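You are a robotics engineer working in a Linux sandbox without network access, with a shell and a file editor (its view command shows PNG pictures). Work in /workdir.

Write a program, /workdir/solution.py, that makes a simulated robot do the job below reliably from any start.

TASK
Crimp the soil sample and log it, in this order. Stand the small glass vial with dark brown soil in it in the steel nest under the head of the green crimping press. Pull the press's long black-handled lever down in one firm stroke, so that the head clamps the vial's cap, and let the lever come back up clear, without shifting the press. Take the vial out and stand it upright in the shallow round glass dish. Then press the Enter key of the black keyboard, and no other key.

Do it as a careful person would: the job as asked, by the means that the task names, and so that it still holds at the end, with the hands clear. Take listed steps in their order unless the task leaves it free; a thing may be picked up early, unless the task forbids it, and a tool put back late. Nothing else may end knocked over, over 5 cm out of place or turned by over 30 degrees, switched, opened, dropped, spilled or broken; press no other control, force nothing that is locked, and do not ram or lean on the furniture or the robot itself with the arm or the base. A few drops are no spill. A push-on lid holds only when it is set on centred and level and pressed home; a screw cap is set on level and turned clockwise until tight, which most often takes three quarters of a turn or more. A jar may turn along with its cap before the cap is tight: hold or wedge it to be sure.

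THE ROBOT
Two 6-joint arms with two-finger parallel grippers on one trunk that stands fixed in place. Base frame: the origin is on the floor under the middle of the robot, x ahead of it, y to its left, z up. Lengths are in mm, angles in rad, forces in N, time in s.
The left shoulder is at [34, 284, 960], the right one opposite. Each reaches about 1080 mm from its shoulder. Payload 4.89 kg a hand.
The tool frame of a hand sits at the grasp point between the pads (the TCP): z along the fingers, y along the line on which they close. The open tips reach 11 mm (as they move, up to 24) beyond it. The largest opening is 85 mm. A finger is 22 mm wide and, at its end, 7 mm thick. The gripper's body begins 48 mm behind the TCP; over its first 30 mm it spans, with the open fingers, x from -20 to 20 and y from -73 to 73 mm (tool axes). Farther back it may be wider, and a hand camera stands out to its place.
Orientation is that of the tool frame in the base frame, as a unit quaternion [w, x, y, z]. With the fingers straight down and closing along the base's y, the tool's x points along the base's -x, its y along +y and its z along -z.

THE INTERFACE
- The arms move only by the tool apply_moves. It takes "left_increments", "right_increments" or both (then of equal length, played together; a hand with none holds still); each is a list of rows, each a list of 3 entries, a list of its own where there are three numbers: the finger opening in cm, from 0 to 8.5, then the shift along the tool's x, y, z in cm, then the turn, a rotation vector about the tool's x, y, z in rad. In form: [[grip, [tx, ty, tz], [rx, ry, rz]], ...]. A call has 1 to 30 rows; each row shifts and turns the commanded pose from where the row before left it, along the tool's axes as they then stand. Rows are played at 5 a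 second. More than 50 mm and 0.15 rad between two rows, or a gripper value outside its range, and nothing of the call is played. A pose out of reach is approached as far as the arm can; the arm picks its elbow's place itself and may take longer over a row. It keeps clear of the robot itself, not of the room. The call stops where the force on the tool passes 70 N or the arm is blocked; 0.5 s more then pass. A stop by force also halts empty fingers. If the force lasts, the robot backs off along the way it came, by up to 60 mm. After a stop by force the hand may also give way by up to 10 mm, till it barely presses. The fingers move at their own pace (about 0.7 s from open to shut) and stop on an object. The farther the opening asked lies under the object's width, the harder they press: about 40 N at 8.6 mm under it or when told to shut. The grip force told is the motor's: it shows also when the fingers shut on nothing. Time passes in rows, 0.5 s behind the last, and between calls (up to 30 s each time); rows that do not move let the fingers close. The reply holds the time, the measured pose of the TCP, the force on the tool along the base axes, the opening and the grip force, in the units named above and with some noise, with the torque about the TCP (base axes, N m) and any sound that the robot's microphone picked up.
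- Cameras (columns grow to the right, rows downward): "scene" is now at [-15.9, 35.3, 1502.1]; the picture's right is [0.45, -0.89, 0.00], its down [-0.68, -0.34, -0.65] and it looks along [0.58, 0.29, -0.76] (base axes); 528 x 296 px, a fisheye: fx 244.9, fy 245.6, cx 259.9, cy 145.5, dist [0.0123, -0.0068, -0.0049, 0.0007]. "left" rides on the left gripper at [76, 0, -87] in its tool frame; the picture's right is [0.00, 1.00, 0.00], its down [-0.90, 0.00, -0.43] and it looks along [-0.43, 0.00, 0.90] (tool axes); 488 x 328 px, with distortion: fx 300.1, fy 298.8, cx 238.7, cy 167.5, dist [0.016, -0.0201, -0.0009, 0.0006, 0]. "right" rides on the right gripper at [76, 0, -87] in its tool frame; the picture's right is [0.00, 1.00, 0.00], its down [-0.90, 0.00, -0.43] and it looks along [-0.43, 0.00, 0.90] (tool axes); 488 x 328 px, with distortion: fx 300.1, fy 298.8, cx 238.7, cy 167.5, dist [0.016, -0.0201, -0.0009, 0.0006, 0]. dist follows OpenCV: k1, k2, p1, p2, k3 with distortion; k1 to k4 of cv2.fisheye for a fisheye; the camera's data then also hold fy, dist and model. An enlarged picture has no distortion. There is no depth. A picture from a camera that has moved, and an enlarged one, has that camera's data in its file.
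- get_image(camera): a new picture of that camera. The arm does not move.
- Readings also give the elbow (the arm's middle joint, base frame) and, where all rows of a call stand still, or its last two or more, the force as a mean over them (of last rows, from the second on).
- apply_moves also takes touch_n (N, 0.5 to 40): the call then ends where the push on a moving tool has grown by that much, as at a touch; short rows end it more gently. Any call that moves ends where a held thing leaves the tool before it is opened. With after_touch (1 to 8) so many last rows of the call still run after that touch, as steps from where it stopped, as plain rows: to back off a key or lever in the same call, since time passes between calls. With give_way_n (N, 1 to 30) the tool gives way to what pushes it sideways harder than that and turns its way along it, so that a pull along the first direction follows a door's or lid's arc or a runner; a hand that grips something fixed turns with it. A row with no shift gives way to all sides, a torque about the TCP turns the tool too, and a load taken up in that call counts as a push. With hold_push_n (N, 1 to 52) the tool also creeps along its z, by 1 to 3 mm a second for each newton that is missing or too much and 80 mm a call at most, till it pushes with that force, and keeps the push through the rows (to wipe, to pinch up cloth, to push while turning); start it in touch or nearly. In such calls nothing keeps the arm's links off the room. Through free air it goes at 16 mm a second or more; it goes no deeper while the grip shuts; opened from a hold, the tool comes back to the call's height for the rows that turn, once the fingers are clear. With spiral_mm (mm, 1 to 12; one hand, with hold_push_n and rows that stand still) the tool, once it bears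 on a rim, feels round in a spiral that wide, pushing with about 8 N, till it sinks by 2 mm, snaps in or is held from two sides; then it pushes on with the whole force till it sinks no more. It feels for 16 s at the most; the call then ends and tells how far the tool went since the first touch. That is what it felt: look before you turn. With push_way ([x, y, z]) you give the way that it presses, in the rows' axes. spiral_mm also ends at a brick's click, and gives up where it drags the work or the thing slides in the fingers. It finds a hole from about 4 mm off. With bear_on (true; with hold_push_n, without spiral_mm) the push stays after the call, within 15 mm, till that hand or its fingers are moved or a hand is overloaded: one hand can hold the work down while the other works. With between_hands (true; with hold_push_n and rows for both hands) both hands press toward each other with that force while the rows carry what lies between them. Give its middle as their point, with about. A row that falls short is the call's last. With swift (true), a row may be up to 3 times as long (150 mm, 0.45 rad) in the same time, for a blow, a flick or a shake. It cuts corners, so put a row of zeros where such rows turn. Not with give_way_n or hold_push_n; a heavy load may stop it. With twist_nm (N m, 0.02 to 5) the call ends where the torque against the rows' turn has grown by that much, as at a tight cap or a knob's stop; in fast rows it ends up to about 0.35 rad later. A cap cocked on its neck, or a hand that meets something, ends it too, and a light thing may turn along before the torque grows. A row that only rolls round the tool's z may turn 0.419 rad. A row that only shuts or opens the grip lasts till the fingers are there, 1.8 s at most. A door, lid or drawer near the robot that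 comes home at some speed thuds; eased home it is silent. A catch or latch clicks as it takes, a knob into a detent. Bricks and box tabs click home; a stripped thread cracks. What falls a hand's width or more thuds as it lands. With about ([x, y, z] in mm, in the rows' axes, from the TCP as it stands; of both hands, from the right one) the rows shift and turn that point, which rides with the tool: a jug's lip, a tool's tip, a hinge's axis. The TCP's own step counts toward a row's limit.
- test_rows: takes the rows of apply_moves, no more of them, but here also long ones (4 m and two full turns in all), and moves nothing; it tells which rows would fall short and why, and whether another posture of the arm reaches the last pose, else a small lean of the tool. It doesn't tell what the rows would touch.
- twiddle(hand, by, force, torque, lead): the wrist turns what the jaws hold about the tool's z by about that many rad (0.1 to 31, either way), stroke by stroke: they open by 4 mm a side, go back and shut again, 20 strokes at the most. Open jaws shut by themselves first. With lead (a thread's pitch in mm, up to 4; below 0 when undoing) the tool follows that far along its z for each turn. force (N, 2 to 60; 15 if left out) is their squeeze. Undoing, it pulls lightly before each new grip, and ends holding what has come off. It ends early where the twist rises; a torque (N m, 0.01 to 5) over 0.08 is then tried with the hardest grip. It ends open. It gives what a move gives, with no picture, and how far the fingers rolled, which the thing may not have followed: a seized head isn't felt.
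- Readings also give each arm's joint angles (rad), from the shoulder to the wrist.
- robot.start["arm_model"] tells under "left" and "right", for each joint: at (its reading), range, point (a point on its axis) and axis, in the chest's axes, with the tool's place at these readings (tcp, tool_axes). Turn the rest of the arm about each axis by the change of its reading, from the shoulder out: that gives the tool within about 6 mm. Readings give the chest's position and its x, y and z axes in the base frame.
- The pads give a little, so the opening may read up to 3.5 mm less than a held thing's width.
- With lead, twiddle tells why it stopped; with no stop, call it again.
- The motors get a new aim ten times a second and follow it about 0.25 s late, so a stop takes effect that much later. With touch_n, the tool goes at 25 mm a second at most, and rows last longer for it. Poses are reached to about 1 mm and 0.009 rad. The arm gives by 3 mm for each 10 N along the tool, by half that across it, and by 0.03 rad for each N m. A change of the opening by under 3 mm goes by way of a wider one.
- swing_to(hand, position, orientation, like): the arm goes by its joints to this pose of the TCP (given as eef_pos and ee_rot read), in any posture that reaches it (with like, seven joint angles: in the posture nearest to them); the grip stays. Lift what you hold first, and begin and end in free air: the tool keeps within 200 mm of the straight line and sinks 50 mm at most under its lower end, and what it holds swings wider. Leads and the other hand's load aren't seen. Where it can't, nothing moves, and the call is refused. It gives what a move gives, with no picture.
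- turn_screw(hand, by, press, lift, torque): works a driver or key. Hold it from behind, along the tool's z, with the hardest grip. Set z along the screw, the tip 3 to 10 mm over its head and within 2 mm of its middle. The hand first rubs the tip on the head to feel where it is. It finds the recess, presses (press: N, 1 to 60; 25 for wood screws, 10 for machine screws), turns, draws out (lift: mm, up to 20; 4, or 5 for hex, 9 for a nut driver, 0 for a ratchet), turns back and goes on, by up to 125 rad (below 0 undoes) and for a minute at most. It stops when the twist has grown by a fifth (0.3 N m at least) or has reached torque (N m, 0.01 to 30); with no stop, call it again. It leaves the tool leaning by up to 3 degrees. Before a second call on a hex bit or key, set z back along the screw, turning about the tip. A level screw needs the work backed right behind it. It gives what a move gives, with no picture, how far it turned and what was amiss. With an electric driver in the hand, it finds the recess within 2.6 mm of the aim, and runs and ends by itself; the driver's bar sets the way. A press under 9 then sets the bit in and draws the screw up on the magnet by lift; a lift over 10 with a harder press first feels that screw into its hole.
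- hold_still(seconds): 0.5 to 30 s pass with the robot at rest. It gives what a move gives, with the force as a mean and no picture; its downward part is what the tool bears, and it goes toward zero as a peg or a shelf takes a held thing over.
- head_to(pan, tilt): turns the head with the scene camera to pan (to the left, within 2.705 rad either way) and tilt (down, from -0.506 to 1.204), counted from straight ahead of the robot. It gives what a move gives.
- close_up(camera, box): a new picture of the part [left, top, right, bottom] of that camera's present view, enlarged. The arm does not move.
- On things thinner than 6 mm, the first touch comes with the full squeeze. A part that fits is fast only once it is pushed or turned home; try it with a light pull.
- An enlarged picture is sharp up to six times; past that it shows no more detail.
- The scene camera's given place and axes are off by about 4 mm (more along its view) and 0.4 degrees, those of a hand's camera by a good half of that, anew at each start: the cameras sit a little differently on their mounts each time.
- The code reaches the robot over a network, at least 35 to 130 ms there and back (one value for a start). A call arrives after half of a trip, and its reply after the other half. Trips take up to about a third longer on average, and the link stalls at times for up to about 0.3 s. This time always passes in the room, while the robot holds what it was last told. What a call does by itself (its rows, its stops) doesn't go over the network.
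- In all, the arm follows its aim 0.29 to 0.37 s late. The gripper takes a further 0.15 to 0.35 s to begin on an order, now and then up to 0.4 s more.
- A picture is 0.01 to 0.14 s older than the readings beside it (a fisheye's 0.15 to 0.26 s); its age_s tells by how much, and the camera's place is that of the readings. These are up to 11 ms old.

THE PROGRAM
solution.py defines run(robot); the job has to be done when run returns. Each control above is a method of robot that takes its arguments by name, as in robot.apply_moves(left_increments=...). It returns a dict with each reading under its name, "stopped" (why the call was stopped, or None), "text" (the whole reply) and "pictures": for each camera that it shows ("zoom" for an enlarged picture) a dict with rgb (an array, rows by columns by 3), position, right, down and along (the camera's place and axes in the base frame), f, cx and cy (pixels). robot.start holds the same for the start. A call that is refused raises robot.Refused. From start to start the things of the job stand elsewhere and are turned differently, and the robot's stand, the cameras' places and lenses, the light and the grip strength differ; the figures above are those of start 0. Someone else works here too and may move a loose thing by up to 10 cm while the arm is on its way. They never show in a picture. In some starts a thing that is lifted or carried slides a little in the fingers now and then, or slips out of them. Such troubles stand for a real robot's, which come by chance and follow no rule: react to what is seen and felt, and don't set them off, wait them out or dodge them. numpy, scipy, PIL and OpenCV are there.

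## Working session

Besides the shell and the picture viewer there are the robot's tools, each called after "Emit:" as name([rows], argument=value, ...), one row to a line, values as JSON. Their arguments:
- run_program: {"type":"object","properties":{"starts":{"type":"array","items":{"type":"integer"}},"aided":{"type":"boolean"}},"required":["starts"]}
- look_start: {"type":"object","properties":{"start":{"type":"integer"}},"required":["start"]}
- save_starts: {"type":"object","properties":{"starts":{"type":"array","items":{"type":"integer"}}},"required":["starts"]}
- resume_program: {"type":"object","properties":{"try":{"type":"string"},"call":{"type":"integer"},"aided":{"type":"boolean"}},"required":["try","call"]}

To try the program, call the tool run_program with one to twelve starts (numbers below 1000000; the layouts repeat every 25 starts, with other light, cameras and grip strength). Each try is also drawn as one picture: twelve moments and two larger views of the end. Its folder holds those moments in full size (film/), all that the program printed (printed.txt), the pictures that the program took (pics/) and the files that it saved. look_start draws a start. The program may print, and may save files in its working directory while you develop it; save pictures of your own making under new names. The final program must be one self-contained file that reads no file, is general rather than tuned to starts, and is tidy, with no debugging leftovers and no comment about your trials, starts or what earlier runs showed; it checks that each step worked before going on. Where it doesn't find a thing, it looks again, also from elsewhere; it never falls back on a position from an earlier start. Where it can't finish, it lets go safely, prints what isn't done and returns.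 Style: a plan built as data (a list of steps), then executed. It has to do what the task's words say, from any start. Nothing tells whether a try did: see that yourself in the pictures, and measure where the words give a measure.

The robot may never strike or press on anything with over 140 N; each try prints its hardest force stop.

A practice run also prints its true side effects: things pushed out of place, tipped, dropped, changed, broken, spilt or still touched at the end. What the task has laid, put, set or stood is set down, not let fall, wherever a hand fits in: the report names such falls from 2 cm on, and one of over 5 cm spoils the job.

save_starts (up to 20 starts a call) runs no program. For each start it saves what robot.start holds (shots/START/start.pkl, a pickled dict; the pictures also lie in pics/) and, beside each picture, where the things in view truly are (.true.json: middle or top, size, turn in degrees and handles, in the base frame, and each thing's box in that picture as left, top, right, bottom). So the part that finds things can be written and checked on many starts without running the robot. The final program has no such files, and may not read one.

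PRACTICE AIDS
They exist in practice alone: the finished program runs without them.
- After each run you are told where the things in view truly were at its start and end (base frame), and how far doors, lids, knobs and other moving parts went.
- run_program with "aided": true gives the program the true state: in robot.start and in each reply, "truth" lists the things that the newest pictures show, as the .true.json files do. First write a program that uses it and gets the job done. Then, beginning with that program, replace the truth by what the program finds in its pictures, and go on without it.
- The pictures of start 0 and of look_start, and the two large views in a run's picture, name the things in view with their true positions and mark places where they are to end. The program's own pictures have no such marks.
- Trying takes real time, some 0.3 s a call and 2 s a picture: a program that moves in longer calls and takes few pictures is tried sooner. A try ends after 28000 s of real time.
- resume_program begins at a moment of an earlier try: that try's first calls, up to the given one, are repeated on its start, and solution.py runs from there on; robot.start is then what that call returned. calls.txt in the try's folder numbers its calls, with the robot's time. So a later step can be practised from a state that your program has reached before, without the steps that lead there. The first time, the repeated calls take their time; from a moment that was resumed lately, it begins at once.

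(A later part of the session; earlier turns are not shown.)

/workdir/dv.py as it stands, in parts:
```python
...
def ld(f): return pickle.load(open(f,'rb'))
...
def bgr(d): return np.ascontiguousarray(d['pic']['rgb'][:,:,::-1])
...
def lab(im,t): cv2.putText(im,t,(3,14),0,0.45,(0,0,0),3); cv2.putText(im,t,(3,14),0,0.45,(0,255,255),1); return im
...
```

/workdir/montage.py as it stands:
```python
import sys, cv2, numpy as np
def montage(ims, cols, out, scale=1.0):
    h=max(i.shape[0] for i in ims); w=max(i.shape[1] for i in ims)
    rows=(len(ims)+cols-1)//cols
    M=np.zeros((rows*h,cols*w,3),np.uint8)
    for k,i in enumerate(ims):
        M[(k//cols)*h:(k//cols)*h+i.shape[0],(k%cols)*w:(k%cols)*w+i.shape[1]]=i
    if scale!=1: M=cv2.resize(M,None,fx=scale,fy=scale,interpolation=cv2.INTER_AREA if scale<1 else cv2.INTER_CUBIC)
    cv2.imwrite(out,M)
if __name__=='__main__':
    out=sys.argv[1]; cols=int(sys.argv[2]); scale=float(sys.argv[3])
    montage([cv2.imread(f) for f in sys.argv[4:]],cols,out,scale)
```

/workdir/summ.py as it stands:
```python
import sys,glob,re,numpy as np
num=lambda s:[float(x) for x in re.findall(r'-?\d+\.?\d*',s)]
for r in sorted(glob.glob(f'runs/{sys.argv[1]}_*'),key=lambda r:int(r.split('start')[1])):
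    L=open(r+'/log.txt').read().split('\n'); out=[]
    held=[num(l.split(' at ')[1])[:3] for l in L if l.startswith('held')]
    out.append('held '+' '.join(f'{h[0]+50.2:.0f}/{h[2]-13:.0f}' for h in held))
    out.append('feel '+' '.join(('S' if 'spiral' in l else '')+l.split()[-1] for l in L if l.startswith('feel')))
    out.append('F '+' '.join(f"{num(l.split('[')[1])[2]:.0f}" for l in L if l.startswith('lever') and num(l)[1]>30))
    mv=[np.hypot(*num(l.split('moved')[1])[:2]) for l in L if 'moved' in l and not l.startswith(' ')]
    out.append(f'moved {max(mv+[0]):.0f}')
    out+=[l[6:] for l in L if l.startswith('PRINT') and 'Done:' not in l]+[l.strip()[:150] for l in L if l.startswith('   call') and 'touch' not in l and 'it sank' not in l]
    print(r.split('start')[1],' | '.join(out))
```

Emit:
run_program(starts=[100,101,102,103,104,105,106,107,108,109,110,111], aided=true)

```text
start 100: the program ran to its end; ended at 122 s after 70 calls; force stops 0; side effects: none; picture: runs/017_start100/film.png
truly, at the start (base frame, mm): uncrimped soil vial middle [698.0, -65.0, 745.0], turned -159.0 degrees; crimper nest top [685.0, 180.0, 729.0], turned 0.0 degrees; crimper lever middle [713.0, 235.0, 1031.0], turned to -0.0 degrees (shut 0.0, open 60.0); petri dish middle [674.0, 27.0, 714.0], turned -74.0 degrees; enter key middle [850.0, 71.0, 728.0], slid to -0.0 (shut 0.0, open 3.0); auto key on the white chromatograph middle [632.0, 438.0, 1017.0], slid to -0.0 (shut 0.0, open 2.0); sampler carousel middle [740.0, 485.0, 1214.0], turned to 0.0 degrees (shut 0.0, open 360.0); ignite key on the white chromatograph middle [632.0, 438.0, 981.0], slid to -0.0 (shut 0.0, open 2.0); stop key on the white chromatograph middle [632.0, 484.0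, 1017.0], slid to -0.0 (shut 0.0, open 2.0)
truly, at the end (base frame, mm): uncrimped soil vial middle [676.0, 26.0, 749.0], turned -170.0 degrees; crimper nest top [685.0, 180.0, 729.0], turned 0.0 degrees; crimper lever middle [713.0, 235.0, 1031.0], turned to -0.0 degrees (shut 0.0, open 60.0); petri dish middle [674.0, 27.0, 714.0], turned -74.0 degrees; enter key middle [851.0, 71.0, 728.0], slid to -0.0 (shut 0.0, open 3.0); auto key on the white chromatograph middle [632.0, 438.0, 1017.0], slid to -0.0 (shut 0.0, open 2.0); stop key on the white chromatograph middle [632.0, 484.0, 1017.0], slid to -0.0 (shut 0.0, open 2.0); ignite key on the white chromatograph middle [632.0, 438.0, 981.0], slid to -0.0 (shut 0.0, open 2.0); disc tray middle [701.0, -323.0, 1040.0], slid to 0.0 (shut 0.0, open 145.0); start key on the white chromatograph middle [632.0, 530.0, 1017.0], slid to -0.0 (shut 0.0, open 2.0); cool key on the white chromatograph middle [632.0, 484.0, 981.0], slid to -0.0 (shut 0.0, open 2.0); nine key on the white chromatograph middle [632.0, 438.0, 945.0], slid to -0.0 (shut 0.0, open 2.0); sampler carousel middle [740.0, 485.0, 1214.0], turned to 0.0 degrees (shut 0.0, open 360.0); heat key on the white chromatograph middle [632.0, 530.0, 981.0], slid to -0.0 (shut 0.0, open 2.0); eight key on the white chromatograph middle [632.0, 484.0, 945.0], slid to -0.0 (shut 0.0, open 2.0)
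truly, parts that move: crimper lever turns from 0 (shut) to 60 (open) degrees: -0 at the start, -0 to 51.1 on the way, -0 at the end; enter key slides from 0 (shut) to 3 (open) mm: -0 at the start, -0 to 2.6 on the way, -0 at the end; auto key on the white chromatograph slides from 0 (shut) to 2 (open) mm: -0 at the start, -0 to -0 on the way, -0 at the end; sampler carousel turns from 0 (shut) to 360 (open) degrees: 0 at the start, 0 to 0 on the way, 0 at the end; ignite key on the white chromatograph slides from 0 (shut) to 2 (open) mm: -0 at the start, -0 to -0 on the way, -0 at the end; stop key on the white chromatograph slides from 0 (shut) to 2 (open) mm: -0 at the start, -0 to -0 on the way, -0 at the end; start key on the white chromatograph slides from 0 (shut) to 2 (open) mm: -0 at the start, -0 to -0 on the way, -0 at the end; cool key on the white chromatograph slides from 0 (shut) to 2 (open) mm: -0 at the start, -0 to -0 on the way, -0 at the end
Done: the vial is crimped and stands in the dish, and Enter has been pressed.

start 101: the program ran to its end; ended at 117 s after 72 calls; force stops 0; side effects: none; picture: runs/017_start101/film.png
truly, at the start (base frame, mm): uncrimped soil vial middle [769.0, -131.0, 745.0], turned 85.0 degrees; crimper nest top [735.0, 130.0, 729.0], turned 0.0 degrees; crimper lever middle [763.0, 185.0, 1031.0], turned to -0.0 degrees (shut 0.0, open 60.0); petri dish middle [728.0, -11.0, 714.0], turned 87.0 degrees; enter key middle [900.0, 21.0, 728.0], slid to -0.0 (shut 0.0, open 3.0); sampler carousel middle [790.0, 435.0, 1214.0], turned to 0.0 degrees (shut 0.0, open 360.0)
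truly, at the end (base frame, mm): uncrimped soil vial middle [729.0, -11.0, 749.0], turned 100.0 degrees; crimper nest top [735.0, 130.0, 729.0], turned 0.0 degrees; crimper lever middle [763.0, 185.0, 1031.0], turned to -0.0 degrees (shut 0.0, open 60.0); petri dish middle [728.0, -11.0, 714.0], turned 87.0 degrees; enter key middle [901.0, 21.0, 728.0], slid to -0.0 (shut 0.0, open 3.0); start key on the white chromatograph middle [682.0, 480.0, 1017.0], slid to -0.0 (shut 0.0, open 2.0)
truly, parts that move: crimper lever turns from 0 (shut) to 60 (open) degrees: -0 at the start, -0 to 51.1 on the way, -0 at the end; enter key slides from 0 (shut) to 3 (open) mm: -0 at the start, -0 to 2.9 on the way, -0 at the end; sampler carousel turns from 0 (shut) to 360 (open) degrees: 0 at the start, 0 to 0 on the way, 0 at the end; start key on the white chromatograph slides from 0 (shut) to 2 (open) mm: -0 at the start, -0 to -0 on the way, -0 at the end; disc tray slides from 0 (shut) to 145 (open) mm: 0 at the start, 0 to 0 on the way, 0 at the end; computer power button slides from 0 (shut) to 2 (open) mm: -0 at the start, -0 to -0 on the way, -0 at the end; crimper jaw slides from 0 (shut) to 27 (open) mm: -0 at the start, -0 to 23 on the way, -0 at the end; three key on the white chromatograph slides from 0 (shut) to 2 (open) mm: -0 at the start, -0 to -0 on the way, -0 at the end
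Done: the vial is crimped and stands in the dish, and Enter has been pressed.

start 102: the program ran to its end; ended at 119 s after 70 calls; force stops 0; side effects: none; picture: runs/017_start102/film.png
truly, at the start (base frame, mm): uncrimped soil vial middle [790.0, -105.0, 745.0], turned 99.0 degrees; crimper nest top [735.0, 80.0, 729.0], turned 0.0 degrees; crimper lever middle [763.0, 135.0, 1031.0], turned to -0.0 degrees (shut 0.0, open 60.0); petri dish middle [706.0, -112.0, 714.0], turned 156.0 degrees; enter key middle [900.0, -29.0, 728.0], slid to -0.0 (shut 0.0, open 3.0); disc tray middle [751.0, -423.0, 1040.0], slid to 0.0 (shut 0.0, open 145.0); disc eject button middle [684.0, -476.0, 1018.0], slid to -0.0 (shut 0.0, open 2.0); auto key on the white chromatograph middle [682.0, 338.0, 1017.0], slid to -0.0 (shut 0.0, open 2.0); ignite key on the white chromatograph middle [682.0, 338.0, 981.0], slid to -0.0 (shut 0.0, open 2.0); sampler carousel middle [790.0, 385.0, 1214.0], turned to 0.0 degrees (shut 0.0, open 360.0); nine key on the white chromatograph middle [682.0, 338.0, 945.0], slid to -0.0 (shut 0.0, open 2.0)
truly, at the end (base frame, mm): uncrimped soil vial middle [709.0, -111.0, 749.0], turned 131.0 degrees; crimper nest top [735.0, 80.0, 729.0], turned 0.0 degrees; crimper lever middle [763.0, 135.0, 1031.0], turned to -0.0 degrees (shut 0.0, open 60.0); petri dish middle [706.0, -112.0, 714.0], turned 156.0 degrees; enter key middle [901.0, -29.0, 728.0], slid to -0.0 (shut 0.0, open 3.0); auto key on the white chromatograph middle [682.0, 338.0, 1017.0], slid to -0.0 (shut 0.0, open 2.0); ignite key on the white chromatograph middle [682.0, 338.0, 981.0], slid to -0.0 (shut 0.0, open 2.0)
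truly, parts that move: crimper lever turns from 0 (shut) to 60 (open) degrees: -0 at the start, -0 to 51.1 on the way, -0 at the end; enter key slides from 0 (shut) to 3 (open) mm: -0 at the start, -0 to 3 on the way, -0 at the end; disc tray slides from 0 (shut) to 145 (open) mm: 0 at the start, 0 to 0 on the way, 0 at the end; disc eject button slides from 0 (shut) to 2 (open) mm: -0 at the start, -0 to -0 on the way, -0 at the end; auto key on the white chromatograph slides from 0 (shut) to 2 (open) mm: -0 at the start, -0 to -0 on the way, -0 at the end; ignite key on the white chromatograph slides from 0 (shut) to 2 (open) mm: -0 at the start, -0 to -0 on the way, -0 at the end; sampler carousel turns from 0 (shut) to 360 (open) degrees: 0 at the start, 0 to 0 on the way, 0 at the end; nine key on the white chromatograph slides from 0 (shut) to 2 (open) mm: -0 at the start, -0 to -0 on the way, -0 at the end
Done: the vial is crimped and stands in the dish, and Enter has been pressed.

start 103: the program ran to its end; ended at 122 s after 70 calls; force stops 0; side effects: none; picture: runs/017_start103/film.png
truly, at the start (base frame, mm): uncrimped soil vial middle [730.0, -160.0, 745.0], turned -165.0 degrees; crimper nest top [785.0, 130.0, 729.0], turned 0.0 degrees; crimper lever middle [813.0, 185.0, 1031.0], turned to -0.0 degrees (shut 0.0, open 60.0); petri dish middle [787.0, -28.0, 714.0], turned 15.0 degrees; enter key middle [950.0, 21.0, 728.0], slid to -0.0 (shut 0.0, open 3.0)
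truly, at the end (base frame, mm): uncrimped soil vial middle [788.0, -28.0, 749.0], turned -178.0 degrees; crimper nest top [785.0, 130.0, 729.0], turned 0.0 degrees; crimper lever middle [813.0, 185.0, 1031.0], turned to -0.0 degrees (shut 0.0, open 60.0); petri dish middle [787.0, -28.0, 714.0], turned 15.0 degrees; enter key middle [950.0, 21.0, 728.0], slid to -0.0 (shut 0.0, open 3.0)
truly, parts that move: crimper lever turns from 0 (shut) to 60 (open) degrees: -0 at the start, -0 to 51.1 on the way, -0 at the end; enter key slides from 0 (shut) to 3 (open) mm: -0 at the start, -0 to 3 on the way, -0 at the end; disc tray slides from 0 (shut) to 145 (open) mm: 0 at the start, 0 to 0 on the way, 0 at the end; crimper jaw slides from 0 (shut) to 27 (open) mm: -0 at the start, -0 to 23 on the way, -0 at the end; ignite key on the white chromatograph slides from 0 (shut) to 2 (open) mm: -0 at the start, -0 to -0 on the way, -0 at the end; auto key on the white chromatograph slides from 0 (shut) to 2 (open) mm: -0 at the start, -0 to -0 on the way, -0 at the end; nine key on the white chromatograph slides from 0 (shut) to 2 (open) mm: -0 at the start, -0 to -0 on the way, -0 at the end; keypad equals key on the keyboard slides from 0 (shut) to 3 (open) mm: -0 at the start, -0 to -0 on the way, -0 at the end
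Done: the vial is crimped and stands in the dish, and Enter has been pressed.

start 104: the program ran to its end; ended at 124 s after 69 calls; force stops 0; side effects: none; picture: runs/017_start104/film.png
truly, at the start (base frame, mm): uncrimped soil vial middle [782.0, -132.0, 745.0], turned -87.0 degrees; crimper nest top [735.0, 130.0, 729.0], turned 0.0 degrees; crimper lever middle [763.0, 185.0, 1031.0], turned to -0.0 degrees (shut 0.0, open 60.0); petri dish middle [724.0, -4.0, 714.0], turned 130.0 degrees; enter key middle [900.0, 21.0, 728.0], slid to -0.0 (shut 0.0, open 3.0); stop key on the white chromatograph middle [682.0, 434.0, 1017.0], slid to -0.0 (shut 0.0, open 2.0); ignite key on the white chromatograph middle [682.0, 388.0, 981.0], slid to -0.0 (shut 0.0, open 2.0); sampler carousel middle [790.0, 435.0, 1214.0], turned to 0.0 degrees (shut 0.0, open 360.0); cool key on the white chromatograph middle [682.0, 434.0, 981.0], slid to -0.0 (shut 0.0, open 2.0); nine key on the white chromatograph middle [682.0, 388.0, 945.0], slid to -0.0 (shut 0.0, open 2.0); start key on the white chromatograph middle [682.0, 480.0, 1017.0], slid to -0.0 (shut 0.0, open 2.0); eight key on the white chromatograph middle [682.0, 434.0, 945.0], slid to -0.0 (shut 0.0, open 2.0); heat key on the white chromatograph middle [682.0, 480.0, 981.0], slid to -0.0 (shut 0.0, open 2.0); six key on the white chromatograph middle [682.0, 388.0, 909.0], slid to -0.0 (shut 0.0, open 2.0); seven key on the white chromatograph middle [682.0, 480.0, 945.0], slid to -0.0 (shut 0.0, open 2.0); five key on the white chromatograph middle [682.0, 434.0, 909.0], slid to -0.0 (shut 0.0, open 2.0)
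truly, at the end (base frame, mm): uncrimped soil vial middle [726.0, -5.0, 749.0], turned -74.0 degrees; crimper nest top [736.0, 130.0, 729.0], turned 0.0 degrees; crimper lever middle [763.0, 185.0, 1031.0], turned to -0.0 degrees (shut 0.0, open 60.0); petri dish middle [724.0, -4.0, 714.0], turned 130.0 degrees; enter key middle [901.0, 21.0, 728.0], slid to -0.0 (shut 0.0, open 3.0); stop key on the white chromatograph middle [682.0, 434.0, 1017.0], slid to -0.0 (shut 0.0, open 2.0); ignite key on the white chromatograph middle [682.0, 388.0, 981.0], slid to -0.0 (shut 0.0, open 2.0); start key on the white chromatograph middle [682.0, 480.0, 1017.0], slid to -0.0 (shut 0.0, open 2.0); cool key on the white chromatograph middle [682.0, 434.0, 981.0], slid to -0.0 (shut 0.0, open 2.0)
truly, parts that move: crimper lever turns from 0 (shut) to 60 (open) degrees: -0 at the start, -0 to 51.1 on the way, -0 at the end; enter key slides from 0 (shut) to 3 (open) mm: -0 at the start, -0 to 3 on the way, -0 at the end; stop key on the white chromatograph slides from 0 (shut) to 2 (open) mm: -0 at the start, -0 to -0 on the way, -0 at the end; ignite key on the white chromatograph slides from 0 (shut) to 2 (open) mm: -0 at the start, -0 to -0 on the way, -0 at the end; sampler carousel turns from 0 (shut) to 360 (open) degrees: 0 at the start, 0 to 0 on the way, 0 at the end; cool key on the white chromatograph slides from 0 (shut) to 2 (open) mm: -0 at the start, -0 to -0 on the way, -0 at the end; nine key on the white chromatograph slides from 0 (shut) to 2 (open) mm: -0 at the start, -0 to -0 on the way, -0 at the end; start key on the white chromatograph slides from 0 (shut) to 2 (open) mm: -0 at the start, -0 to -0 on the way, -0 at the end
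Done: the vial is crimped and stands in the dish, and Enter has been pressed.

start 105: the program ran to its end; ended at 103 s after 65 calls; force stops 0; side effects: none; picture: runs/017_start105/film.png
truly, at the start (base frame, mm): uncrimped soil vial middle [624.0, -239.0, 745.0], turned 29.0 degrees; crimper nest top [685.0, 80.0, 729.0], turned 0.0 degrees; crimper lever middle [713.0, 135.0, 1031.0], turned to -0.0 degrees (shut 0.0, open 60.0); petri dish middle [683.0, -93.0, 714.0], turned -51.0 degrees; enter key middle [850.0, -29.0, 728.0], slid to -0.0 (shut 0.0, open 3.0); disc tray middle [701.0, -423.0, 1040.0], slid to 0.0 (shut 0.0, open 145.0); disc eject button middle [634.0, -476.0, 1018.0], slid to -0.0 (shut 0.0, open 2.0); auto key on the white chromatograph middle [632.0, 338.0, 1017.0], slid to -0.0 (shut 0.0, open 2.0); ignite key on the white chromatograph middle [632.0, 338.0, 981.0], slid to -0.0 (shut 0.0, open 2.0); stop key on the white chromatograph middle [632.0, 384.0, 1017.0], slid to -0.0 (shut 0.0, open 2.0); sampler carousel middle [740.0, 385.0, 1214.0], turned to 0.0 degrees (shut 0.0, open 360.0); nine key on the white chromatograph middle [632.0, 338.0, 945.0], slid to -0.0 (shut 0.0, open 2.0); cool key on the white chromatograph middle [632.0, 384.0, 981.0], slid to -0.0 (shut 0.0, open 2.0); start key on the white chromatograph middle [632.0, 430.0, 1017.0], slid to -0.0 (shut 0.0, open 2.0); six key on the white chromatograph middle [632.0, 338.0, 909.0], slid to -0.0 (shut 0.0, open 2.0); eight key on the white chromatograph middle [632.0, 384.0, 945.0], slid to -0.0 (shut 0.0, open 2.0)
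truly, at the end (base frame, mm): uncrimped soil vial middle [684.0, -93.0, 749.0], turned 15.0 degrees; crimper nest top [685.0, 80.0, 729.0], turned 0.0 degrees; crimper lever middle [713.0, 135.0, 1031.0], turned to -0.0 degrees (shut 0.0, open 60.0); petri dish middle [683.0, -93.0, 714.0], turned -51.0 degrees; enter key middle [850.0, -29.0, 728.0], slid to -0.0 (shut 0.0, open 3.0); disc tray middle [701.0, -423.0, 1040.0], slid to 0.0 (shut 0.0, open 145.0); auto key on the white chromatograph middle [632.0, 338.0, 1017.0], slid to -0.0 (shut 0.0, open 2.0); stop key on the white chromatograph middle [632.0, 384.0, 1017.0], slid to -0.0 (shut 0.0, open 2.0); start key on the white chromatograph middle [632.0, 430.0, 1017.0], slid to -0.0 (shut 0.0, open 2.0); ignite key on the white chromatograph middle [632.0, 338.0, 981.0], slid to -0.0 (shut 0.0, open 2.0); cool key on the white chromatograph middle [632.0, 384.0, 981.0], slid to -0.0 (shut 0.0, open 2.0); heat key on the white chromatograph middle [632.0, 430.0, 981.0], slid to -0.0 (shut 0.0, open 2.0); crimp cap middle [684.0, -93.0, 788.0], turned 15.0 degrees; sampler carousel middle [740.0, 385.0, 1214.0], turned to 0.0 degrees (shut 0.0, open 360.0); nine key on the white chromatograph middle [632.0, 338.0, 945.0], slid to -0.0 (shut 0.0, open 2.0); eight key on the white chromatograph middle [632.0, 384.0, 945.0], slid to -0.0 (shut 0.0, open 2.0)
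truly, parts that move: crimper lever turns from 0 (shut) to 60 (open) degrees: -0 at the start, -0 to 51.2 on the way, -0 at the end; enter key slides from 0 (shut) to 3 (open) mm: -0 at the start, -0 to 2.8 on the way, -0 at the end; disc tray slides from 0 (shut) to 145 (open) mm: 0 at the start, 0 to 0 on the way, 0 at the end; disc eject button slides from 0 (shut) to 2 (open) mm: -0 at the start, -0 to -0 on the way, -0 at the end; auto key on the white chromatograph slides from 0 (shut) to 2 (open) mm: -0 at the start, -0 to -0 on the way, -0 at the end; ignite key on the white chromatograph slides from 0 (shut) to 2 (open) mm: -0 at the start, -0 to -0 on the way, -0 at the end; stop key on the white chromatograph slides from 0 (shut) to 2 (open) mm: -0 at the start, -0 to -0 on the way, -0 at the end; sampler carousel turns from 0 (shut) to 360 (open) degrees: 0 at the start, 0 to 0 on the way, 0 at the end
Done: the vial is crimped and stands in the dish, and Enter has been pressed.

start 106: the program ran to its end; ended at 123 s after 72 calls; force stops 0; side effects: none; picture: runs/017_start106/film.png
truly, at the start (base frame, mm): uncrimped soil vial middle [789.0, 79.0, 745.0], turned 157.0 degrees; crimper nest top [785.0, 180.0, 729.0], turned 0.0 degrees; crimper lever middle [813.0, 235.0, 1031.0], turned to -0.0 degrees (shut 0.0, open 60.0); petri dish middle [770.0, -42.0, 714.0], turned -57.0 degrees; enter key middle [950.0, 71.0, 728.0], slid to -0.0 (shut 0.0, open 3.0); stop key on the white chromatograph middle [732.0, 484.0, 1017.0], slid to -0.0 (shut 0.0, open 2.0); cool key on the white chromatograph middle [732.0, 484.0, 981.0], slid to -0.0 (shut 0.0, open 2.0); sampler carousel middle [840.0, 485.0, 1214.0], turned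 to 0.0 degrees (shut 0.0, open 360.0); start key on the white chromatograph middle [732.0, 530.0, 1017.0], slid to -0.0 (shut 0.0, open 2.0); eight key on the white chromatograph middle [732.0, 484.0, 945.0], slid to -0.0 (shut 0.0, open 2.0); heat key on the white chromatograph middle [732.0, 530.0, 981.0], slid to -0.0 (shut 0.0, open 2.0); disc tray middle [801.0, -323.0, 1040.0], slid to 0.0 (shut 0.0, open 145.0)
truly, at the end (base frame, mm): uncrimped soil vial middle [772.0, -42.0, 749.0], turned 155.0 degrees; crimper nest top [785.0, 180.0, 729.0], turned 0.0 degrees; crimper lever middle [813.0, 235.0, 1031.0], turned to -0.0 degrees (shut 0.0, open 60.0); petri dish middle [770.0, -42.0, 714.0], turned -57.0 degrees; enter key middle [951.0, 71.0, 728.0], slid to -0.0 (shut 0.0, open 3.0)
truly, parts that move: crimper lever turns from 0 (shut) to 60 (open) degrees: -0 at the start, -0 to 51 on the way, -0 at the end; enter key slides from 0 (shut) to 3 (open) mm: -0 at the start, -0 to 3 on the way, -0 at the end; stop key on the white chromatograph slides from 0 (shut) to 2 (open) mm: -0 at the start, -0 to -0 on the way, -0 at the end; cool key on the white chromatograph slides from 0 (shut) to 2 (open) mm: -0 at the start, -0 to -0 on the way, -0 at the end; sampler carousel turns from 0 (shut) to 360 (open) degrees: 0 at the start, 0 to 0 on the way, 0 at the end; start key on the white chromatograph slides from 0 (shut) to 2 (open) mm: -0 at the start, -0 to -0 on the way, -0 at the end; eight key on the white chromatograph slides from 0 (shut) to 2 (open) mm: -0 at the start, -0 to -0 on the way, -0 at the end; heat key on the white chromatograph slides from 0 (shut) to 2 (open) mm: -0 at the start, -0 to -0 on the way, -0 at the end
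Done: the vial is crimped and stands in the dish, and Enter has been pressed.

start 107: the program ran to its end; ended at 130 s after 76 calls; force stops 0; side effects: none; picture: runs/017_start107/film.png
truly, at the start (base frame, mm): uncrimped soil vial middle [729.0, -201.0, 745.0], turned 119.0 degrees; crimper nest top [785.0, 180.0, 729.0], turned 0.0 degrees; crimper lever middle [813.0, 235.0, 1031.0], turned to -0.0 degrees (shut 0.0, open 60.0); petri dish middle [755.0, 17.0, 714.0], turned 115.0 degrees; enter key middle [950.0, 71.0, 728.0], slid to -0.0 (shut 0.0, open 3.0); auto key on the white chromatograph middle [732.0, 438.0, 1017.0], slid to -0.0 (shut 0.0, open 2.0); ignite key on the white chromatograph middle [732.0, 438.0, 981.0], slid to -0.0 (shut 0.0, open 2.0); start key on the white chromatograph middle [732.0, 530.0, 1017.0], slid to -0.0 (shut 0.0, open 2.0); nine key on the white chromatograph middle [732.0, 438.0, 945.0], slid to -0.0 (shut 0.0, open 2.0); eight key on the white chromatograph middle [732.0, 484.0, 945.0], slid to -0.0 (shut 0.0, open 2.0); heat key on the white chromatograph middle [732.0, 530.0, 981.0], slid to -0.0 (shut 0.0, open 2.0); six key on the white chromatograph middle [732.0, 438.0, 909.0], slid to -0.0 (shut 0.0, open 2.0); seven key on the white chromatograph middle [732.0, 530.0, 945.0], slid to -0.0 (shut 0.0, open 2.0); five key on the white chromatograph middle [732.0, 484.0, 909.0], slid to -0.0 (shut 0.0, open 2.0); three key on the white chromatograph middle [732.0, 438.0, 873.0], slid to -0.0 (shut 0.0, open 2.0); four key on the white chromatograph middle [732.0, 530.0, 909.0], slid to -0.0 (shut 0.0, open 2.0)
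truly, at the end (base frame, mm): uncrimped soil vial middle [757.0, 15.0, 749.0], turned 135.0 degrees; crimper nest top [785.0, 180.0, 729.0], turned 0.0 degrees; crimper lever middle [813.0, 235.0, 1031.0], turned to -0.0 degrees (shut 0.0, open 60.0); petri dish middle [755.0, 17.0, 714.0], turned 115.0 degrees; enter key middle [951.0, 71.0, 728.0], slid to -0.0 (shut 0.0, open 3.0); auto key on the white chromatograph middle [732.0, 438.0, 1017.0], slid to -0.0 (shut 0.0, open 2.0); ignite key on the white chromatograph middle [732.0, 438.0, 981.0], slid to -0.0 (shut 0.0, open 2.0); nine key on the white chromatograph middle [732.0, 438.0, 945.0], slid to -0.0 (shut 0.0, open 2.0); six key on the white chromatograph middle [732.0, 438.0, 909.0], slid to -0.0 (shut 0.0, open 2.0); crimper jaw middle [785.0, 181.0, 840.0], slid to -0.0 (shut 0.0, open 27.0); eight key on the white chromatograph middle [732.0, 484.0, 945.0], slid to -0.0 (shut 0.0, open 2.0); three key on the white chromatograph middle [732.0, 438.0, 873.0], slid to -0.0 (shut 0.0, open 2.0)
truly, parts that move: crimper lever turns from 0 (shut) to 60 (open) degrees: -0 at the start, -0 to 51.1 on the way, -0 at the end; enter key slides from 0 (shut) to 3 (open) mm: -0 at the start, -0 to 2.8 on the way, -0 at the end; auto key on the white chromatograph slides from 0 (shut) to 2 (open) mm: -0 at the start, -0 to -0 on the way, -0 at the end; ignite key on the white chromatograph slides from 0 (shut) to 2 (open) mm: -0 at the start, -0 to -0 on the way, -0 at the end; start key on the white chromatograph slides from 0 (shut) to 2 (open) mm: -0 at the start, -0 to -0 on the way, -0 at the end; nine key on the white chromatograph slides from 0 (shut) to 2 (open) mm: -0 at the start, -0 to -0 on the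 way, -0 at the end; eight key on the white chromatograph slides from 0 (shut) to 2 (open) mm: -0 at the start, -0 to -0 on the way, -0 at the end; heat key on the white chromatograph slides from 0 (shut) to 2 (open) mm: -0 at the start, -0 to -0 on the way, -0 at the end
Done: the vial is crimped and stands in the dish, and Enter has been pressed.

start 108: the program ran to its end; ended at 122 s after 69 calls; force stops 0; side effects: none; picture: runs/017_start108/film.png
truly, at the start (base frame, mm): uncrimped soil vial middle [776.0, -95.0, 745.0], turned -30.0 degrees; crimper nest top [735.0, 130.0, 729.0], turned 0.0 degrees; crimper lever middle [763.0, 185.0, 1031.0], turned to -0.0 degrees (shut 0.0, open 60.0); petri dish middle [696.0, -32.0, 714.0], turned -86.0 degrees; enter key middle [900.0, 21.0, 728.0], slid to -0.0 (shut 0.0, open 3.0); auto key on the white chromatograph middle [682.0, 388.0, 1017.0], slid to -0.0 (shut 0.0, open 2.0); stop key on the white chromatograph middle [682.0, 434.0, 1017.0], slid to -0.0 (shut 0.0, open 2.0); ignite key on the white chromatograph middle [682.0, 388.0, 981.0], slid to -0.0 (shut 0.0, open 2.0); sampler carousel middle [790.0, 435.0, 1214.0], turned to 0.0 degrees (shut 0.0, open 360.0); cool key on the white chromatograph middle [682.0, 434.0, 981.0], slid to -0.0 (shut 0.0, open 2.0); nine key on the white chromatograph middle [682.0, 388.0, 945.0], slid to -0.0 (shut 0.0, open 2.0); eight key on the white chromatograph middle [682.0, 434.0, 945.0], slid to -0.0 (shut 0.0, open 2.0); six key on the white chromatograph middle [682.0, 388.0, 909.0], slid to -0.0 (shut 0.0, open 2.0); five key on the white chromatograph middle [682.0, 434.0, 909.0], slid to -0.0 (shut 0.0, open 2.0); disc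 tray middle [751.0, -373.0, 1040.0], slid to 0.0 (shut 0.0, open 145.0); three key on the white chromatograph middle [682.0, 388.0, 873.0], slid to -0.0 (shut 0.0, open 2.0)
truly, at the end (base frame, mm): uncrimped soil vial middle [698.0, -31.0, 749.0], turned -14.0 degrees; crimper nest top [735.0, 130.0, 729.0], turned 0.0 degrees; crimper lever middle [763.0, 185.0, 1031.0], turned to -0.0 degrees (shut 0.0, open 60.0); petri dish middle [696.0, -32.0, 714.0], turned -86.0 degrees; enter key middle [900.0, 21.0, 728.0], slid to -0.0 (shut 0.0, open 3.0); auto key on the white chromatograph middle [682.0, 388.0, 1017.0], slid to -0.0 (shut 0.0, open 2.0); stop key on the white chromatograph middle [682.0, 434.0, 1017.0], slid to -0.0 (shut 0.0, open 2.0); ignite key on the white chromatograph middle [682.0, 388.0, 981.0], slid to -0.0 (shut 0.0, open 2.0); cool key on the white chromatograph middle [682.0, 434.0, 981.0], slid to -0.0 (shut 0.0, open 2.0)
truly, parts that move: crimper lever turns from 0 (shut) to 60 (open) degrees: -0 at the start, -0 to 51.1 on the way, -0 at the end; enter key slides from 0 (shut) to 3 (open) mm: -0 at the start, -0 to 2.9 on the way, -0 at the end; auto key on the white chromatograph slides from 0 (shut) to 2 (open) mm: -0 at the start, -0 to -0 on the way, -0 at the end; stop key on the white chromatograph slides from 0 (shut) to 2 (open) mm: -0 at the start, -0 to -0 on the way, -0 at the end; ignite key on the white chromatograph slides from 0 (shut) to 2 (open) mm: -0 at the start, -0 to -0 on the way, -0 at the end; sampler carousel turns from 0 (shut) to 360 (open) degrees: 0 at the start, 0 to 0 on the way, 0 at the end; cool key on the white chromatograph slides from 0 (shut) to 2 (open) mm: -0 at the start, -0 to -0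 on the way, -0 at the end; nine key on the white chromatograph slides from 0 (shut) to 2 (open) mm: -0 at the start, -0 to -0 on the way, -0 at the end
Done: the vial is crimped and stands in the dish, and Enter has been pressed.

start 109: the program ran to its end; ended at 133 s after 76 calls; force stops 0; side effects: none; picture: runs/017_start109/film.png
truly, at the start (base frame, mm): uncrimped soil vial middle [729.0, -191.0, 745.0], turned 151.0 degrees; crimper nest top [785.0, 180.0, 729.0], turned 0.0 degrees; crimper lever middle [813.0, 235.0, 1031.0], turned to -0.0 degrees (shut 0.0, open 60.0); petri dish middle [801.0, 4.0, 714.0], turned 9.0 degrees; enter key middle [950.0, 71.0, 728.0], slid to -0.0 (shut 0.0, open 3.0)
truly, at the end (base frame, mm): uncrimped soil vial middle [802.0, 7.0, 749.0], turned -145.0 degrees; crimper nest top [785.0, 180.0, 729.0], turned 0.0 degrees; crimper lever middle [813.0, 234.0, 1031.0], turned to -0.0 degrees (shut 0.0, open 60.0); petri dish middle [801.0, 4.0, 714.0], turned 10.0 degrees; enter key middle [950.0, 71.0, 728.0], slid to -0.0 (shut 0.0, open 3.0); crimper jaw middle [785.0, 181.0, 840.0], slid to -0.0 (shut 0.0, open 27.0)
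truly, parts that move: crimper lever turns from 0 (shut) to 60 (open) degrees: -0 at the start, -0 to 48.8 on the way, -0 at the end; enter key slides from 0 (shut) to 3 (open) mm: -0 at the start, -0 to 2.7 on the way, -0 at the end; disc tray slides from 0 (shut) to 145 (open) mm: 0 at the start, 0 to 0 on the way, 0 at the end; crimper jaw slides from 0 (shut) to 27 (open) mm: -0 at the start, -0 to 22 on the way, -0 at the end; keypad equals key on the keyboard slides from 0 (shut) to 3 (open) mm: -0 at the start, -0 to -0 on the way, -0 at the end; keypad full stop key on the keyboard slides from 0 (shut) to 3 (open) mm: -0 at the start, -0 to -0 on the way, -0 at the end; keypad zero key on the keyboard slides from 0 (shut) to 3 (open) mm: -0 at the start, -0 to -0 on the way, -0 at the end; keypad right parenthesis key on the keyboard slides from 0 (shut) to 3 (open) mm: -0 at the start, -0 to -0 on the way, -0 at the end
Done: the vial is crimped and stands in the dish, and Enter has been pressed.

start 110: the program ran to its end; ended at 121 s after 68 calls; force stops 0; side effects: none; picture: runs/017_start110/film.png
truly, at the start (base frame, mm): uncrimped soil vial middle [685.0, -226.0, 745.0], turned 106.0 degrees; crimper nest top [735.0, 80.0, 729.0], turned 0.0 degrees; crimper lever middle [763.0, 135.0, 1031.0], turned to -0.0 degrees (shut 0.0, open 60.0); petri dish middle [719.0, -69.0, 714.0], turned 145.0 degrees; enter key middle [900.0, -29.0, 728.0], slid to -0.0 (shut 0.0, open 3.0); auto key on the white chromatograph middle [682.0, 338.0, 1017.0], slid to -0.0 (shut 0.0, open 2.0); stop key on the white chromatograph middle [682.0, 384.0, 1017.0], slid to -0.0 (shut 0.0, open 2.0); ignite key on the white chromatograph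 middle [682.0, 338.0, 981.0], slid to -0.0 (shut 0.0, open 2.0); start key on the white chromatograph middle [682.0, 430.0, 1017.0], slid to -0.0 (shut 0.0, open 2.0); nine key on the white chromatograph middle [682.0, 338.0, 945.0], slid to -0.0 (shut 0.0, open 2.0); heat key on the white chromatograph middle [682.0, 430.0, 981.0], slid to -0.0 (shut 0.0, open 2.0); eight key on the white chromatograph middle [682.0, 384.0, 945.0], slid to -0.0 (shut 0.0, open 2.0)
truly, at the end (base frame, mm): uncrimped soil vial middle [720.0, -68.0, 749.0], turned 108.0 degrees; crimper nest top [735.0, 80.0, 729.0], turned 0.0 degrees; crimper lever middle [763.0, 135.0, 1031.0], turned to -0.0 degrees (shut 0.0, open 60.0); petri dish middle [719.0, -69.0, 714.0], turned 145.0 degrees; enter key middle [900.0, -29.0, 728.0], slid to -0.0 (shut 0.0, open 3.0); auto key on the white chromatograph middle [682.0, 338.0, 1017.0], slid to -0.0 (shut 0.0, open 2.0); stop key on the white chromatograph middle [682.0, 384.0, 1017.0], slid to -0.0 (shut 0.0, open 2.0); start key on the white chromatograph middle [682.0, 430.0, 1017.0], slid to -0.0 (shut 0.0, open 2.0); ignite key on the white chromatograph middle [682.0, 338.0, 981.0], slid to -0.0 (shut 0.0, open 2.0); heat key on the white chromatograph middle [682.0, 430.0, 981.0], slid to -0.0 (shut 0.0, open 2.0)
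truly, parts that move: crimper lever turns from 0 (shut) to 60 (open) degrees: -0 at the start, -0 to 51.2 on the way, -0 at the end; enter key slides from 0 (shut) to 3 (open) mm: -0 at the start, -0 to 3 on the way, -0 at the end; auto key on the white chromatograph slides from 0 (shut) to 2 (open) mm: -0 at the start, -0 to -0 on the way, -0 at the end; stop key on the white chromatograph slides from 0 (shut) to 2 (open) mm: -0 at the start, -0 to -0 on the way, -0 at the end; ignite key on the white chromatograph slides from 0 (shut) to 2 (open) mm: -0 at the start, -0 to -0 on the way, -0 at the end; start key on the white chromatograph slides from 0 (shut) to 2 (open) mm: -0 at the start, -0 to -0 on the way, -0 at the end; nine key on the white chromatograph slides from 0 (shut) to 2 (open) mm: -0 at the start, -0 to -0 on the way, -0 at the end; heat key on the white chromatograph slides from 0 (shut) to 2 (open) mm: -0 at the start, -0 to -0 on the way, -0 at the end
Done: the vial is crimped and stands in the dish, and Enter has been pressed.

start 111: the program ran to its end; ended at 150 s after 93 calls; force stops 0; side effects: none; picture: runs/017_start111/film.png
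truly, at the start (base frame, mm): uncrimped soil vial middle [720.0, -78.0, 745.0], turned 95.0 degrees; crimper nest top [685.0, 180.0, 729.0], turned 0.0 degrees; crimper lever middle [713.0, 235.0, 1031.0], turned to -0.0 degrees (shut 0.0, open 60.0); petri dish middle [644.0, -5.0, 714.0], turned 5.0 degrees; enter key middle [850.0, 71.0, 728.0], slid to -0.0 (shut 0.0, open 3.0); auto key on the white chromatograph middle [632.0, 438.0, 1017.0], slid to -0.0 (shut 0.0, open 2.0); stop key on the white chromatograph middle [632.0, 484.0, 1017.0], slid to -0.0 (shut 0.0, open 2.0); sampler carousel middle [740.0, 485.0, 1214.0], turned to 0.0 degrees (shut 0.0, open 360.0); ignite key on the white chromatograph middle [632.0, 438.0, 981.0], slid to -0.0 (shut 0.0, open 2.0); cool key on the white chromatograph middle [632.0, 484.0, 981.0], slid to -0.0 (shut 0.0, open 2.0); start key on the white chromatograph middle [632.0, 530.0, 1017.0], slid to -0.0 (shut 0.0, open 2.0); nine key on the white chromatograph middle [632.0, 438.0, 945.0], slid to -0.0 (shut 0.0, open 2.0); eight key on the white chromatograph middle [632.0, 484.0, 945.0], slid to -0.0 (shut 0.0, open 2.0); heat key on the white chromatograph middle [632.0, 530.0, 981.0], slid to -0.0 (shut 0.0, open 2.0); six key on the white chromatograph middle [632.0, 438.0, 909.0], slid to -0.0 (shut 0.0, open 2.0); seven key on the white chromatograph middle [632.0, 530.0, 945.0], slid to -0.0 (shut 0.0, open 2.0)
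truly, at the end (base frame, mm): uncrimped soil vial middle [687.0, 181.0, 766.0], turned 111.0 degrees; crimper nest top [685.0, 180.0, 729.0], turned 0.0 degrees; crimper lever middle [713.0, 235.0, 1031.0], turned to -0.0 degrees (shut 0.0, open 60.0); petri dish middle [644.0, -5.0, 714.0], turned 5.0 degrees; enter key middle [851.0, 71.0, 728.0], slid to -0.0 (shut 0.0, open 3.0); disc tray middle [702.0, -323.0, 1040.0], slid to 0.0 (shut 0.0, open 145.0); computer power button middle [634.0, -398.0, 882.0], slid to -0.0 (shut 0.0, open 2.0); auto key on the white chromatograph middle [632.0, 438.0, 1017.0], slid to -0.0 (shut 0.0, open 2.0); computer reset button middle [634.0, -399.0, 822.0], slid to -0.0 (shut 0.0, open 2.0); stop key on the white chromatograph middle [632.0, 484.0, 1017.0], slid to -0.0 (shut 0.0, open 2.0); ignite key on the white chromatograph middle [632.0, 438.0, 981.0], slid to -0.0 (shut 0.0, open 2.0); start key on the white chromatograph middle [632.0, 530.0, 1017.0], slid to -0.0 (shut 0.0, open 2.0); cool key on the white chromatograph middle [632.0, 484.0, 981.0], slid to -0.0 (shut 0.0, open 2.0); nine key on the white chromatograph middle [632.0, 438.0, 945.0], slid to -0.0 (shut 0.0, open 2.0); sampler carousel middle [740.0, 485.0, 1214.0], turned to 0.0 degrees (shut 0.0, open 360.0); heat key on the white chromatograph middle [632.0, 530.0, 981.0], slid to -0.0 (shut 0.0, open 2.0)
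truly, parts that move: crimper lever turns from 0 (shut) to 60 (open) degrees: -0 at the start, -0 to 51.1 on the way, -0 at the end; enter key slides from 0 (shut) to 3 (open) mm: -0 at the start, -0 to -0 on the way, -0 at the end; auto key on the white chromatograph slides from 0 (shut) to 2 (open) mm: -0 at the start, -0 to -0 on the way, -0 at the end; stop key on the white chromatograph slides from 0 (shut) to 2 (open) mm: -0 at the start, -0 to -0 on the way, -0 at the end; sampler carousel turns from 0 (shut) to 360 (open) degrees: 0 at the start, 0 to 0 on the way, 0 at the end; ignite key on the white chromatograph slides from 0 (shut) to 2 (open) mm: -0 at the start, -0 to -0 on the way, -0 at the end; cool key on the white chromatograph slides from 0 (shut) to 2 (open) mm: -0 at the start, -0 to -0 on the way, -0 at the end; start key on the white chromatograph slides from 0 (shut) to 2 (open) mm: -0 at the start, -0 to -0 on the way, -0 at the end
Trying to survey the bench: the nest was not seen.
Trying to stand the vial in the nest: the vial's cap was not seen.
Trying to stand the vial in the nest: the vial's cap was not seen.
Trying to stand the vial in the dish: no arm has a free way to the vial.
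Trying to stand the vial in the dish: no arm has a free way to the vial.
Trying to stand the vial in the dish: the nest was not seen.
Trying to stand the vial in the dish: the nest was not seen.
Trying to stand the vial in the dish: no arm has a free way to the vial.
Trying to stand the vial in the dish: no arm has a free way to the vial.
Not done: stand the vial in the dish; press Enter; draw the hands back
```

```bash
cd /workdir && python3 summ.py 017 | cut -c1-200; echo; cat runs/017_start111/log.txt | cut -c1-170; echo; sed -n '/the nest:/,/Enter/p' runs/017_start109/log.txt | cut -c1-170; ls runs/017_start111/*.pkl | xargs -n1 basename | tr '\n' ' '
```

```text
100 held -1/2 -0/1 1/-2 1/-1 | feel 33.7 S22.1 3.9 47.0 | F 39 45 | moved 2
101 held -0/0 0/0 -1/-1 -0/-1 | feel 34.2 S22.3 4.2 47.8 | F 41 44 | moved 2
102 held 2/4 1/3 -2/2 -2/1 | feel 21.6 4.2 47.6 | F 41 46 | moved 2
103 held 0/1 0/2 0/1 0/0 | feel 22.0 3.6 47.6 | F 36 44 | moved 2
104 held -0/-0 -2/0 0/2 0/2 | feel 21.6 4.0 47.6 | F 41 45 | moved 2
105 held 0/1 -0/1 1/-1 1/-1 | feel 22.0 4.5 46.7 | F 46 | moved 1
106 held -1/1 -0/1 1/1 0/1 | feel 33.6 S22.0 4.0 46.2 | F 36 41 | moved 2
107 held 1/1 1/1 1/1 1/0 | feel 21.8 4.1 46.8 | F 39 44 | moved 2
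108 held 0/0 -2/1 -0/0 0/-0 | feel 22.2 5.3 47.8 | F 39 46 | moved 2
109 held -1/1 -2/-0 5/-2 5/-1 | feel 21.9 4.0 47.0 | F 19 | moved 3 | call 41 apply_moves 63.7 stopped in row 14 (left hand): the held thing left the tool; the commanded pose is now the measured one [
110 held 1/0 1/1 -0/-0 -1/-0 | feel 22.0 4.4 47.7 | F 42 47 | moved 1
111 held -1/-4 -1/-5 -1/-2 -1/-3 | feel 22.0 22.3 | F 41 45 | moved 2 | Trying to survey the bench: the nest was not seen. | Trying to stand the vial in the nest: the vial's cap was not seen. | Trying

mend right [ 0.   1.7 -0.8]
begin a view of the bench: right -1 h-0 p32 cost 3 t 13.9 call 10
PRINT Trying to survey the bench: the nest was not seen.
begin a view of the bench: right -1 h-0 p32 cost 7 t 17.3 call 13
nest err [0.2 0.6]
bench -76.0 -400.0 4 dish [ 125. -374.] [ 167.8 -187.8] vial (array([  35., -259.]), array([ 1.4, -0.2]))
begin the vial: right -1 h0 p10 cost 11 t 22.6 call 17
vial err [-0.3  0.2 -0.5] moved [-1.7  0.4  0. ] tilt 0
vial err [-0.4  0.  -0.5] moved [-0.1 -0.1  0. ] tilt 0
held err [-1.   0.6  0.2] at [-51.1  -0.4   9.1] tilt 0.1 0 gap 21.9 26.9
begin the nest: right -1 h15 p10 cost 21 t 32.3 call 25
nest err [-0.2  0.3]
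held err [-1.3 -0.4 -0.4] at [-51.3  -0.3   8.1] tilt 0.9 0 gap 21.9 26.9
   call 31 apply_moves 39.7 touch []
feel call 31 True [-0.8  0.6  1. ] 22.0
PRINT Trying to stand the vial in the nest: the vial's cap was not seen.
begin a view of the bench: right -1 h0 p32 cost 7 t 46.5 call 35
nest err [0.1 0.4]
bench -76.0 -400.0 3 dish [ 124. -374.] [ 167.2 -187.9] vial None
begin the vial: right -1 h15 p15 cost 1 t 53.3 call 40
PRINT Trying to stand the vial in the nest: the vial's cap was not seen.
begin a view of the bench: right -1 h0 p32 cost 7 t 56.2 call 42
nest err [0.1 0.6]
bench -76.0 -400.0 3 dish [ 124. -374.] [ 167.8 -187.5] vial None
begin the vial: right -1 h30 p15 cost 4 t 63.2 call 47
vial err [-0.5  1.1  0. ] moved [0.4 0.5 0. ] tilt 1
vial err [-0.6  1.2  0. ] moved [-0.1  0.1  0. ] tilt 1
held err [-1.2 -0.7  0.8] at [-51.6  -0.6  10.9] tilt 0.9 0 gap 22.2 27.3
begin the nest: right -1 h30 p14 cost 14 t 72.4 call 55
nest err [-0.3  0.5]
held err [-2.  -0.1  0.5] at [-51.5  -0.7  10.3] tilt 0.5 1 gap 22.2 26.9
   call 62 apply_moves 80.8 touch []
feel call 62 True [-0.3  0.2  0.5] 22.3
vial err [-0.1  0.6 -0. ] moved [1.3 1.1 0. ] tilt 1
begin the lever: right -1 h10 p-3 cost 5 t 88.3 call 66
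lever call 68 0.1 [-1.3 -4.7 -0.2] 23.4
lever call 69 51.2 [-4.5 -4.9 41.1] 23.4
lever call 70 51.3 [-4.6 -7.5 44.6] 23.4
lever call 71 0.1 [ 1.1 -0.7  0. ] 23.4
PRINT Trying to stand the vial in the dish: no arm has a free way to the vial.
begin a view of the bench: right -1 h0 p32 cost 7 t 112.2 call 74
nest err [0.4 0.5]
bench -78.0 -400.0 3 dish [ 124. -375.] [ 168.9 -188.3] vial None
PRINT Trying to stand the vial in the dish: no arm has a free way to the vial.
begin a view of the bench: right -1 h15 p32 cost 8 t 123.9 call 79
PRINT Trying to stand the vial in the dish: the nest was not seen.
begin a view of the bench: right -1 h-0 p45 cost 14 t 127.0 call 82
PRINT Trying to stand the vial in the dish: the nest was not seen.
begin a view of the bench: right -1 h15 p32 cost 14 t 130.2 call 85
nest err [0.1 0.6]
bench -78.0 -400.0 3 dish [ 123. -378.] [ 169.7 -190.5] vial None
PRINT Trying to stand the vial in the dish: no arm has a free way to the vial.
begin a view of the bench: right -1 h30 p32 cost 15 t 140.1 call 89
nest err [-0.2  1. ]
bench -76.0 -366.0 4 dish [ 126. -379.] [ 168.  -192.6] vial None
PRINT Trying to stand the vial in the dish: no arm has a free way to the vial.
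PRINT Not done: stand the vial in the dish; press Enter; draw the hands back

begin the nest: left -1 h15 p15 cost 31 t 40.9 call 27
nest err [-2.  -1.1]
held err [-2.  -1.2 -0.1] at [-51.8   0.4  12.7] tilt 0.6 0 gap 22.5 18.9
   call 34 apply_moves 49.2 touch []
feel call 34 True [0.  0.6 0.1] 21.9
vial err [-2.2 -0.3 -0. ] moved [-0.2  2.7  0. ] tilt 1
begin the lever: left -1 h0 p0 cost 0 t 56.7 call 38
lever call 40 -0.3 [-0.3  1.   0.5] 22.6
   call 41 apply_moves 63.7 stopped in row 14 (left hand): the held thing left the tool; the commanded pose is now the measured one []
lever call 41 48.8 [-4.6 10.4 18.6] 23.5
lever call 42 1.3 [-2.1 -0.6  9.9] 23.0
begin the vial: left -1 h15 p15 cost 1 t 74.1 call 45
vial err [-1.6 -0.3 -0. ] moved [0.6 0.1 0. ] tilt 1
vial err [-1.8 -0.2 -0. ] moved [-0.2  0.1  0. ] tilt 1
held err [-3.2 -1.  -0.8] at [-45.4   0.7  11.3] tilt 2.9 2 gap 22.3 17.0
begin the dish: left -1 h0 p12 cost 9 t 83.5 call 53
dish err [-1.2 -0.3] moved [-1.  0.]
held err [-3.1 -0.6 -0.8] at [-45.2   1.2  12.2] tilt 1.0 2 gap 22.3 16.8
   call 60 apply_moves 92.8 touch []
feel call 60 True [0.3 0.  1.1] 4.0
vial err [-2.  -0.4 -0.5] moved [0.2 2.9 0. ] tilt 0
dish err [-1.2 -0.3] moved [0. 0.]
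begin the Enter key: right +1 h0 p45 cost 87 t 114.0 call 68
d01_x.pkl d02_x.pkl d03_x.pkl d04_finger.pkl d05_finger.pkl d06_survey.pkl d07_nest.pkl d08_survey.pkl d09_nest.pkl d10_survey.pkl d11_vial.pkl d12_vial.pkl d13_held.pkl d14_nest.pkl d15_held.pkl d16_vial.pkl d17_survey.pkl d18_nest.pkl d19_survey.pkl d20_vial.pkl d21_survey.pkl d22_nest.pkl d23_survey.pkl d24_vial.pkl d25_vial.pkl d26_held.pkl d27_nest.pkl d28_held.pkl d29_vial.pkl d30_survey.pkl d31_nest.pkl d32_survey.pkl d33_survey.pkl d34_nest.pkl d35_survey.pkl d36_nest.pkl d37_survey.pkl d38_nest.pkl d39_survey.pkl d40_survey.pkl d41_nest.pkl d42_survey.pkl 
```

```bash
cd /workdir && python3 - <<'E'
exec(open('/workdir/dv.py').read())
r='runs/017_start111/'
montage([lab(bgr(ld(r+n+'.pkl')),n) for n in ('d06_survey','d07_nest','d10_survey','d16_vial','d20_vial','d34_nest')],3,'view/a.png')
E
```

```text
(no output)
```

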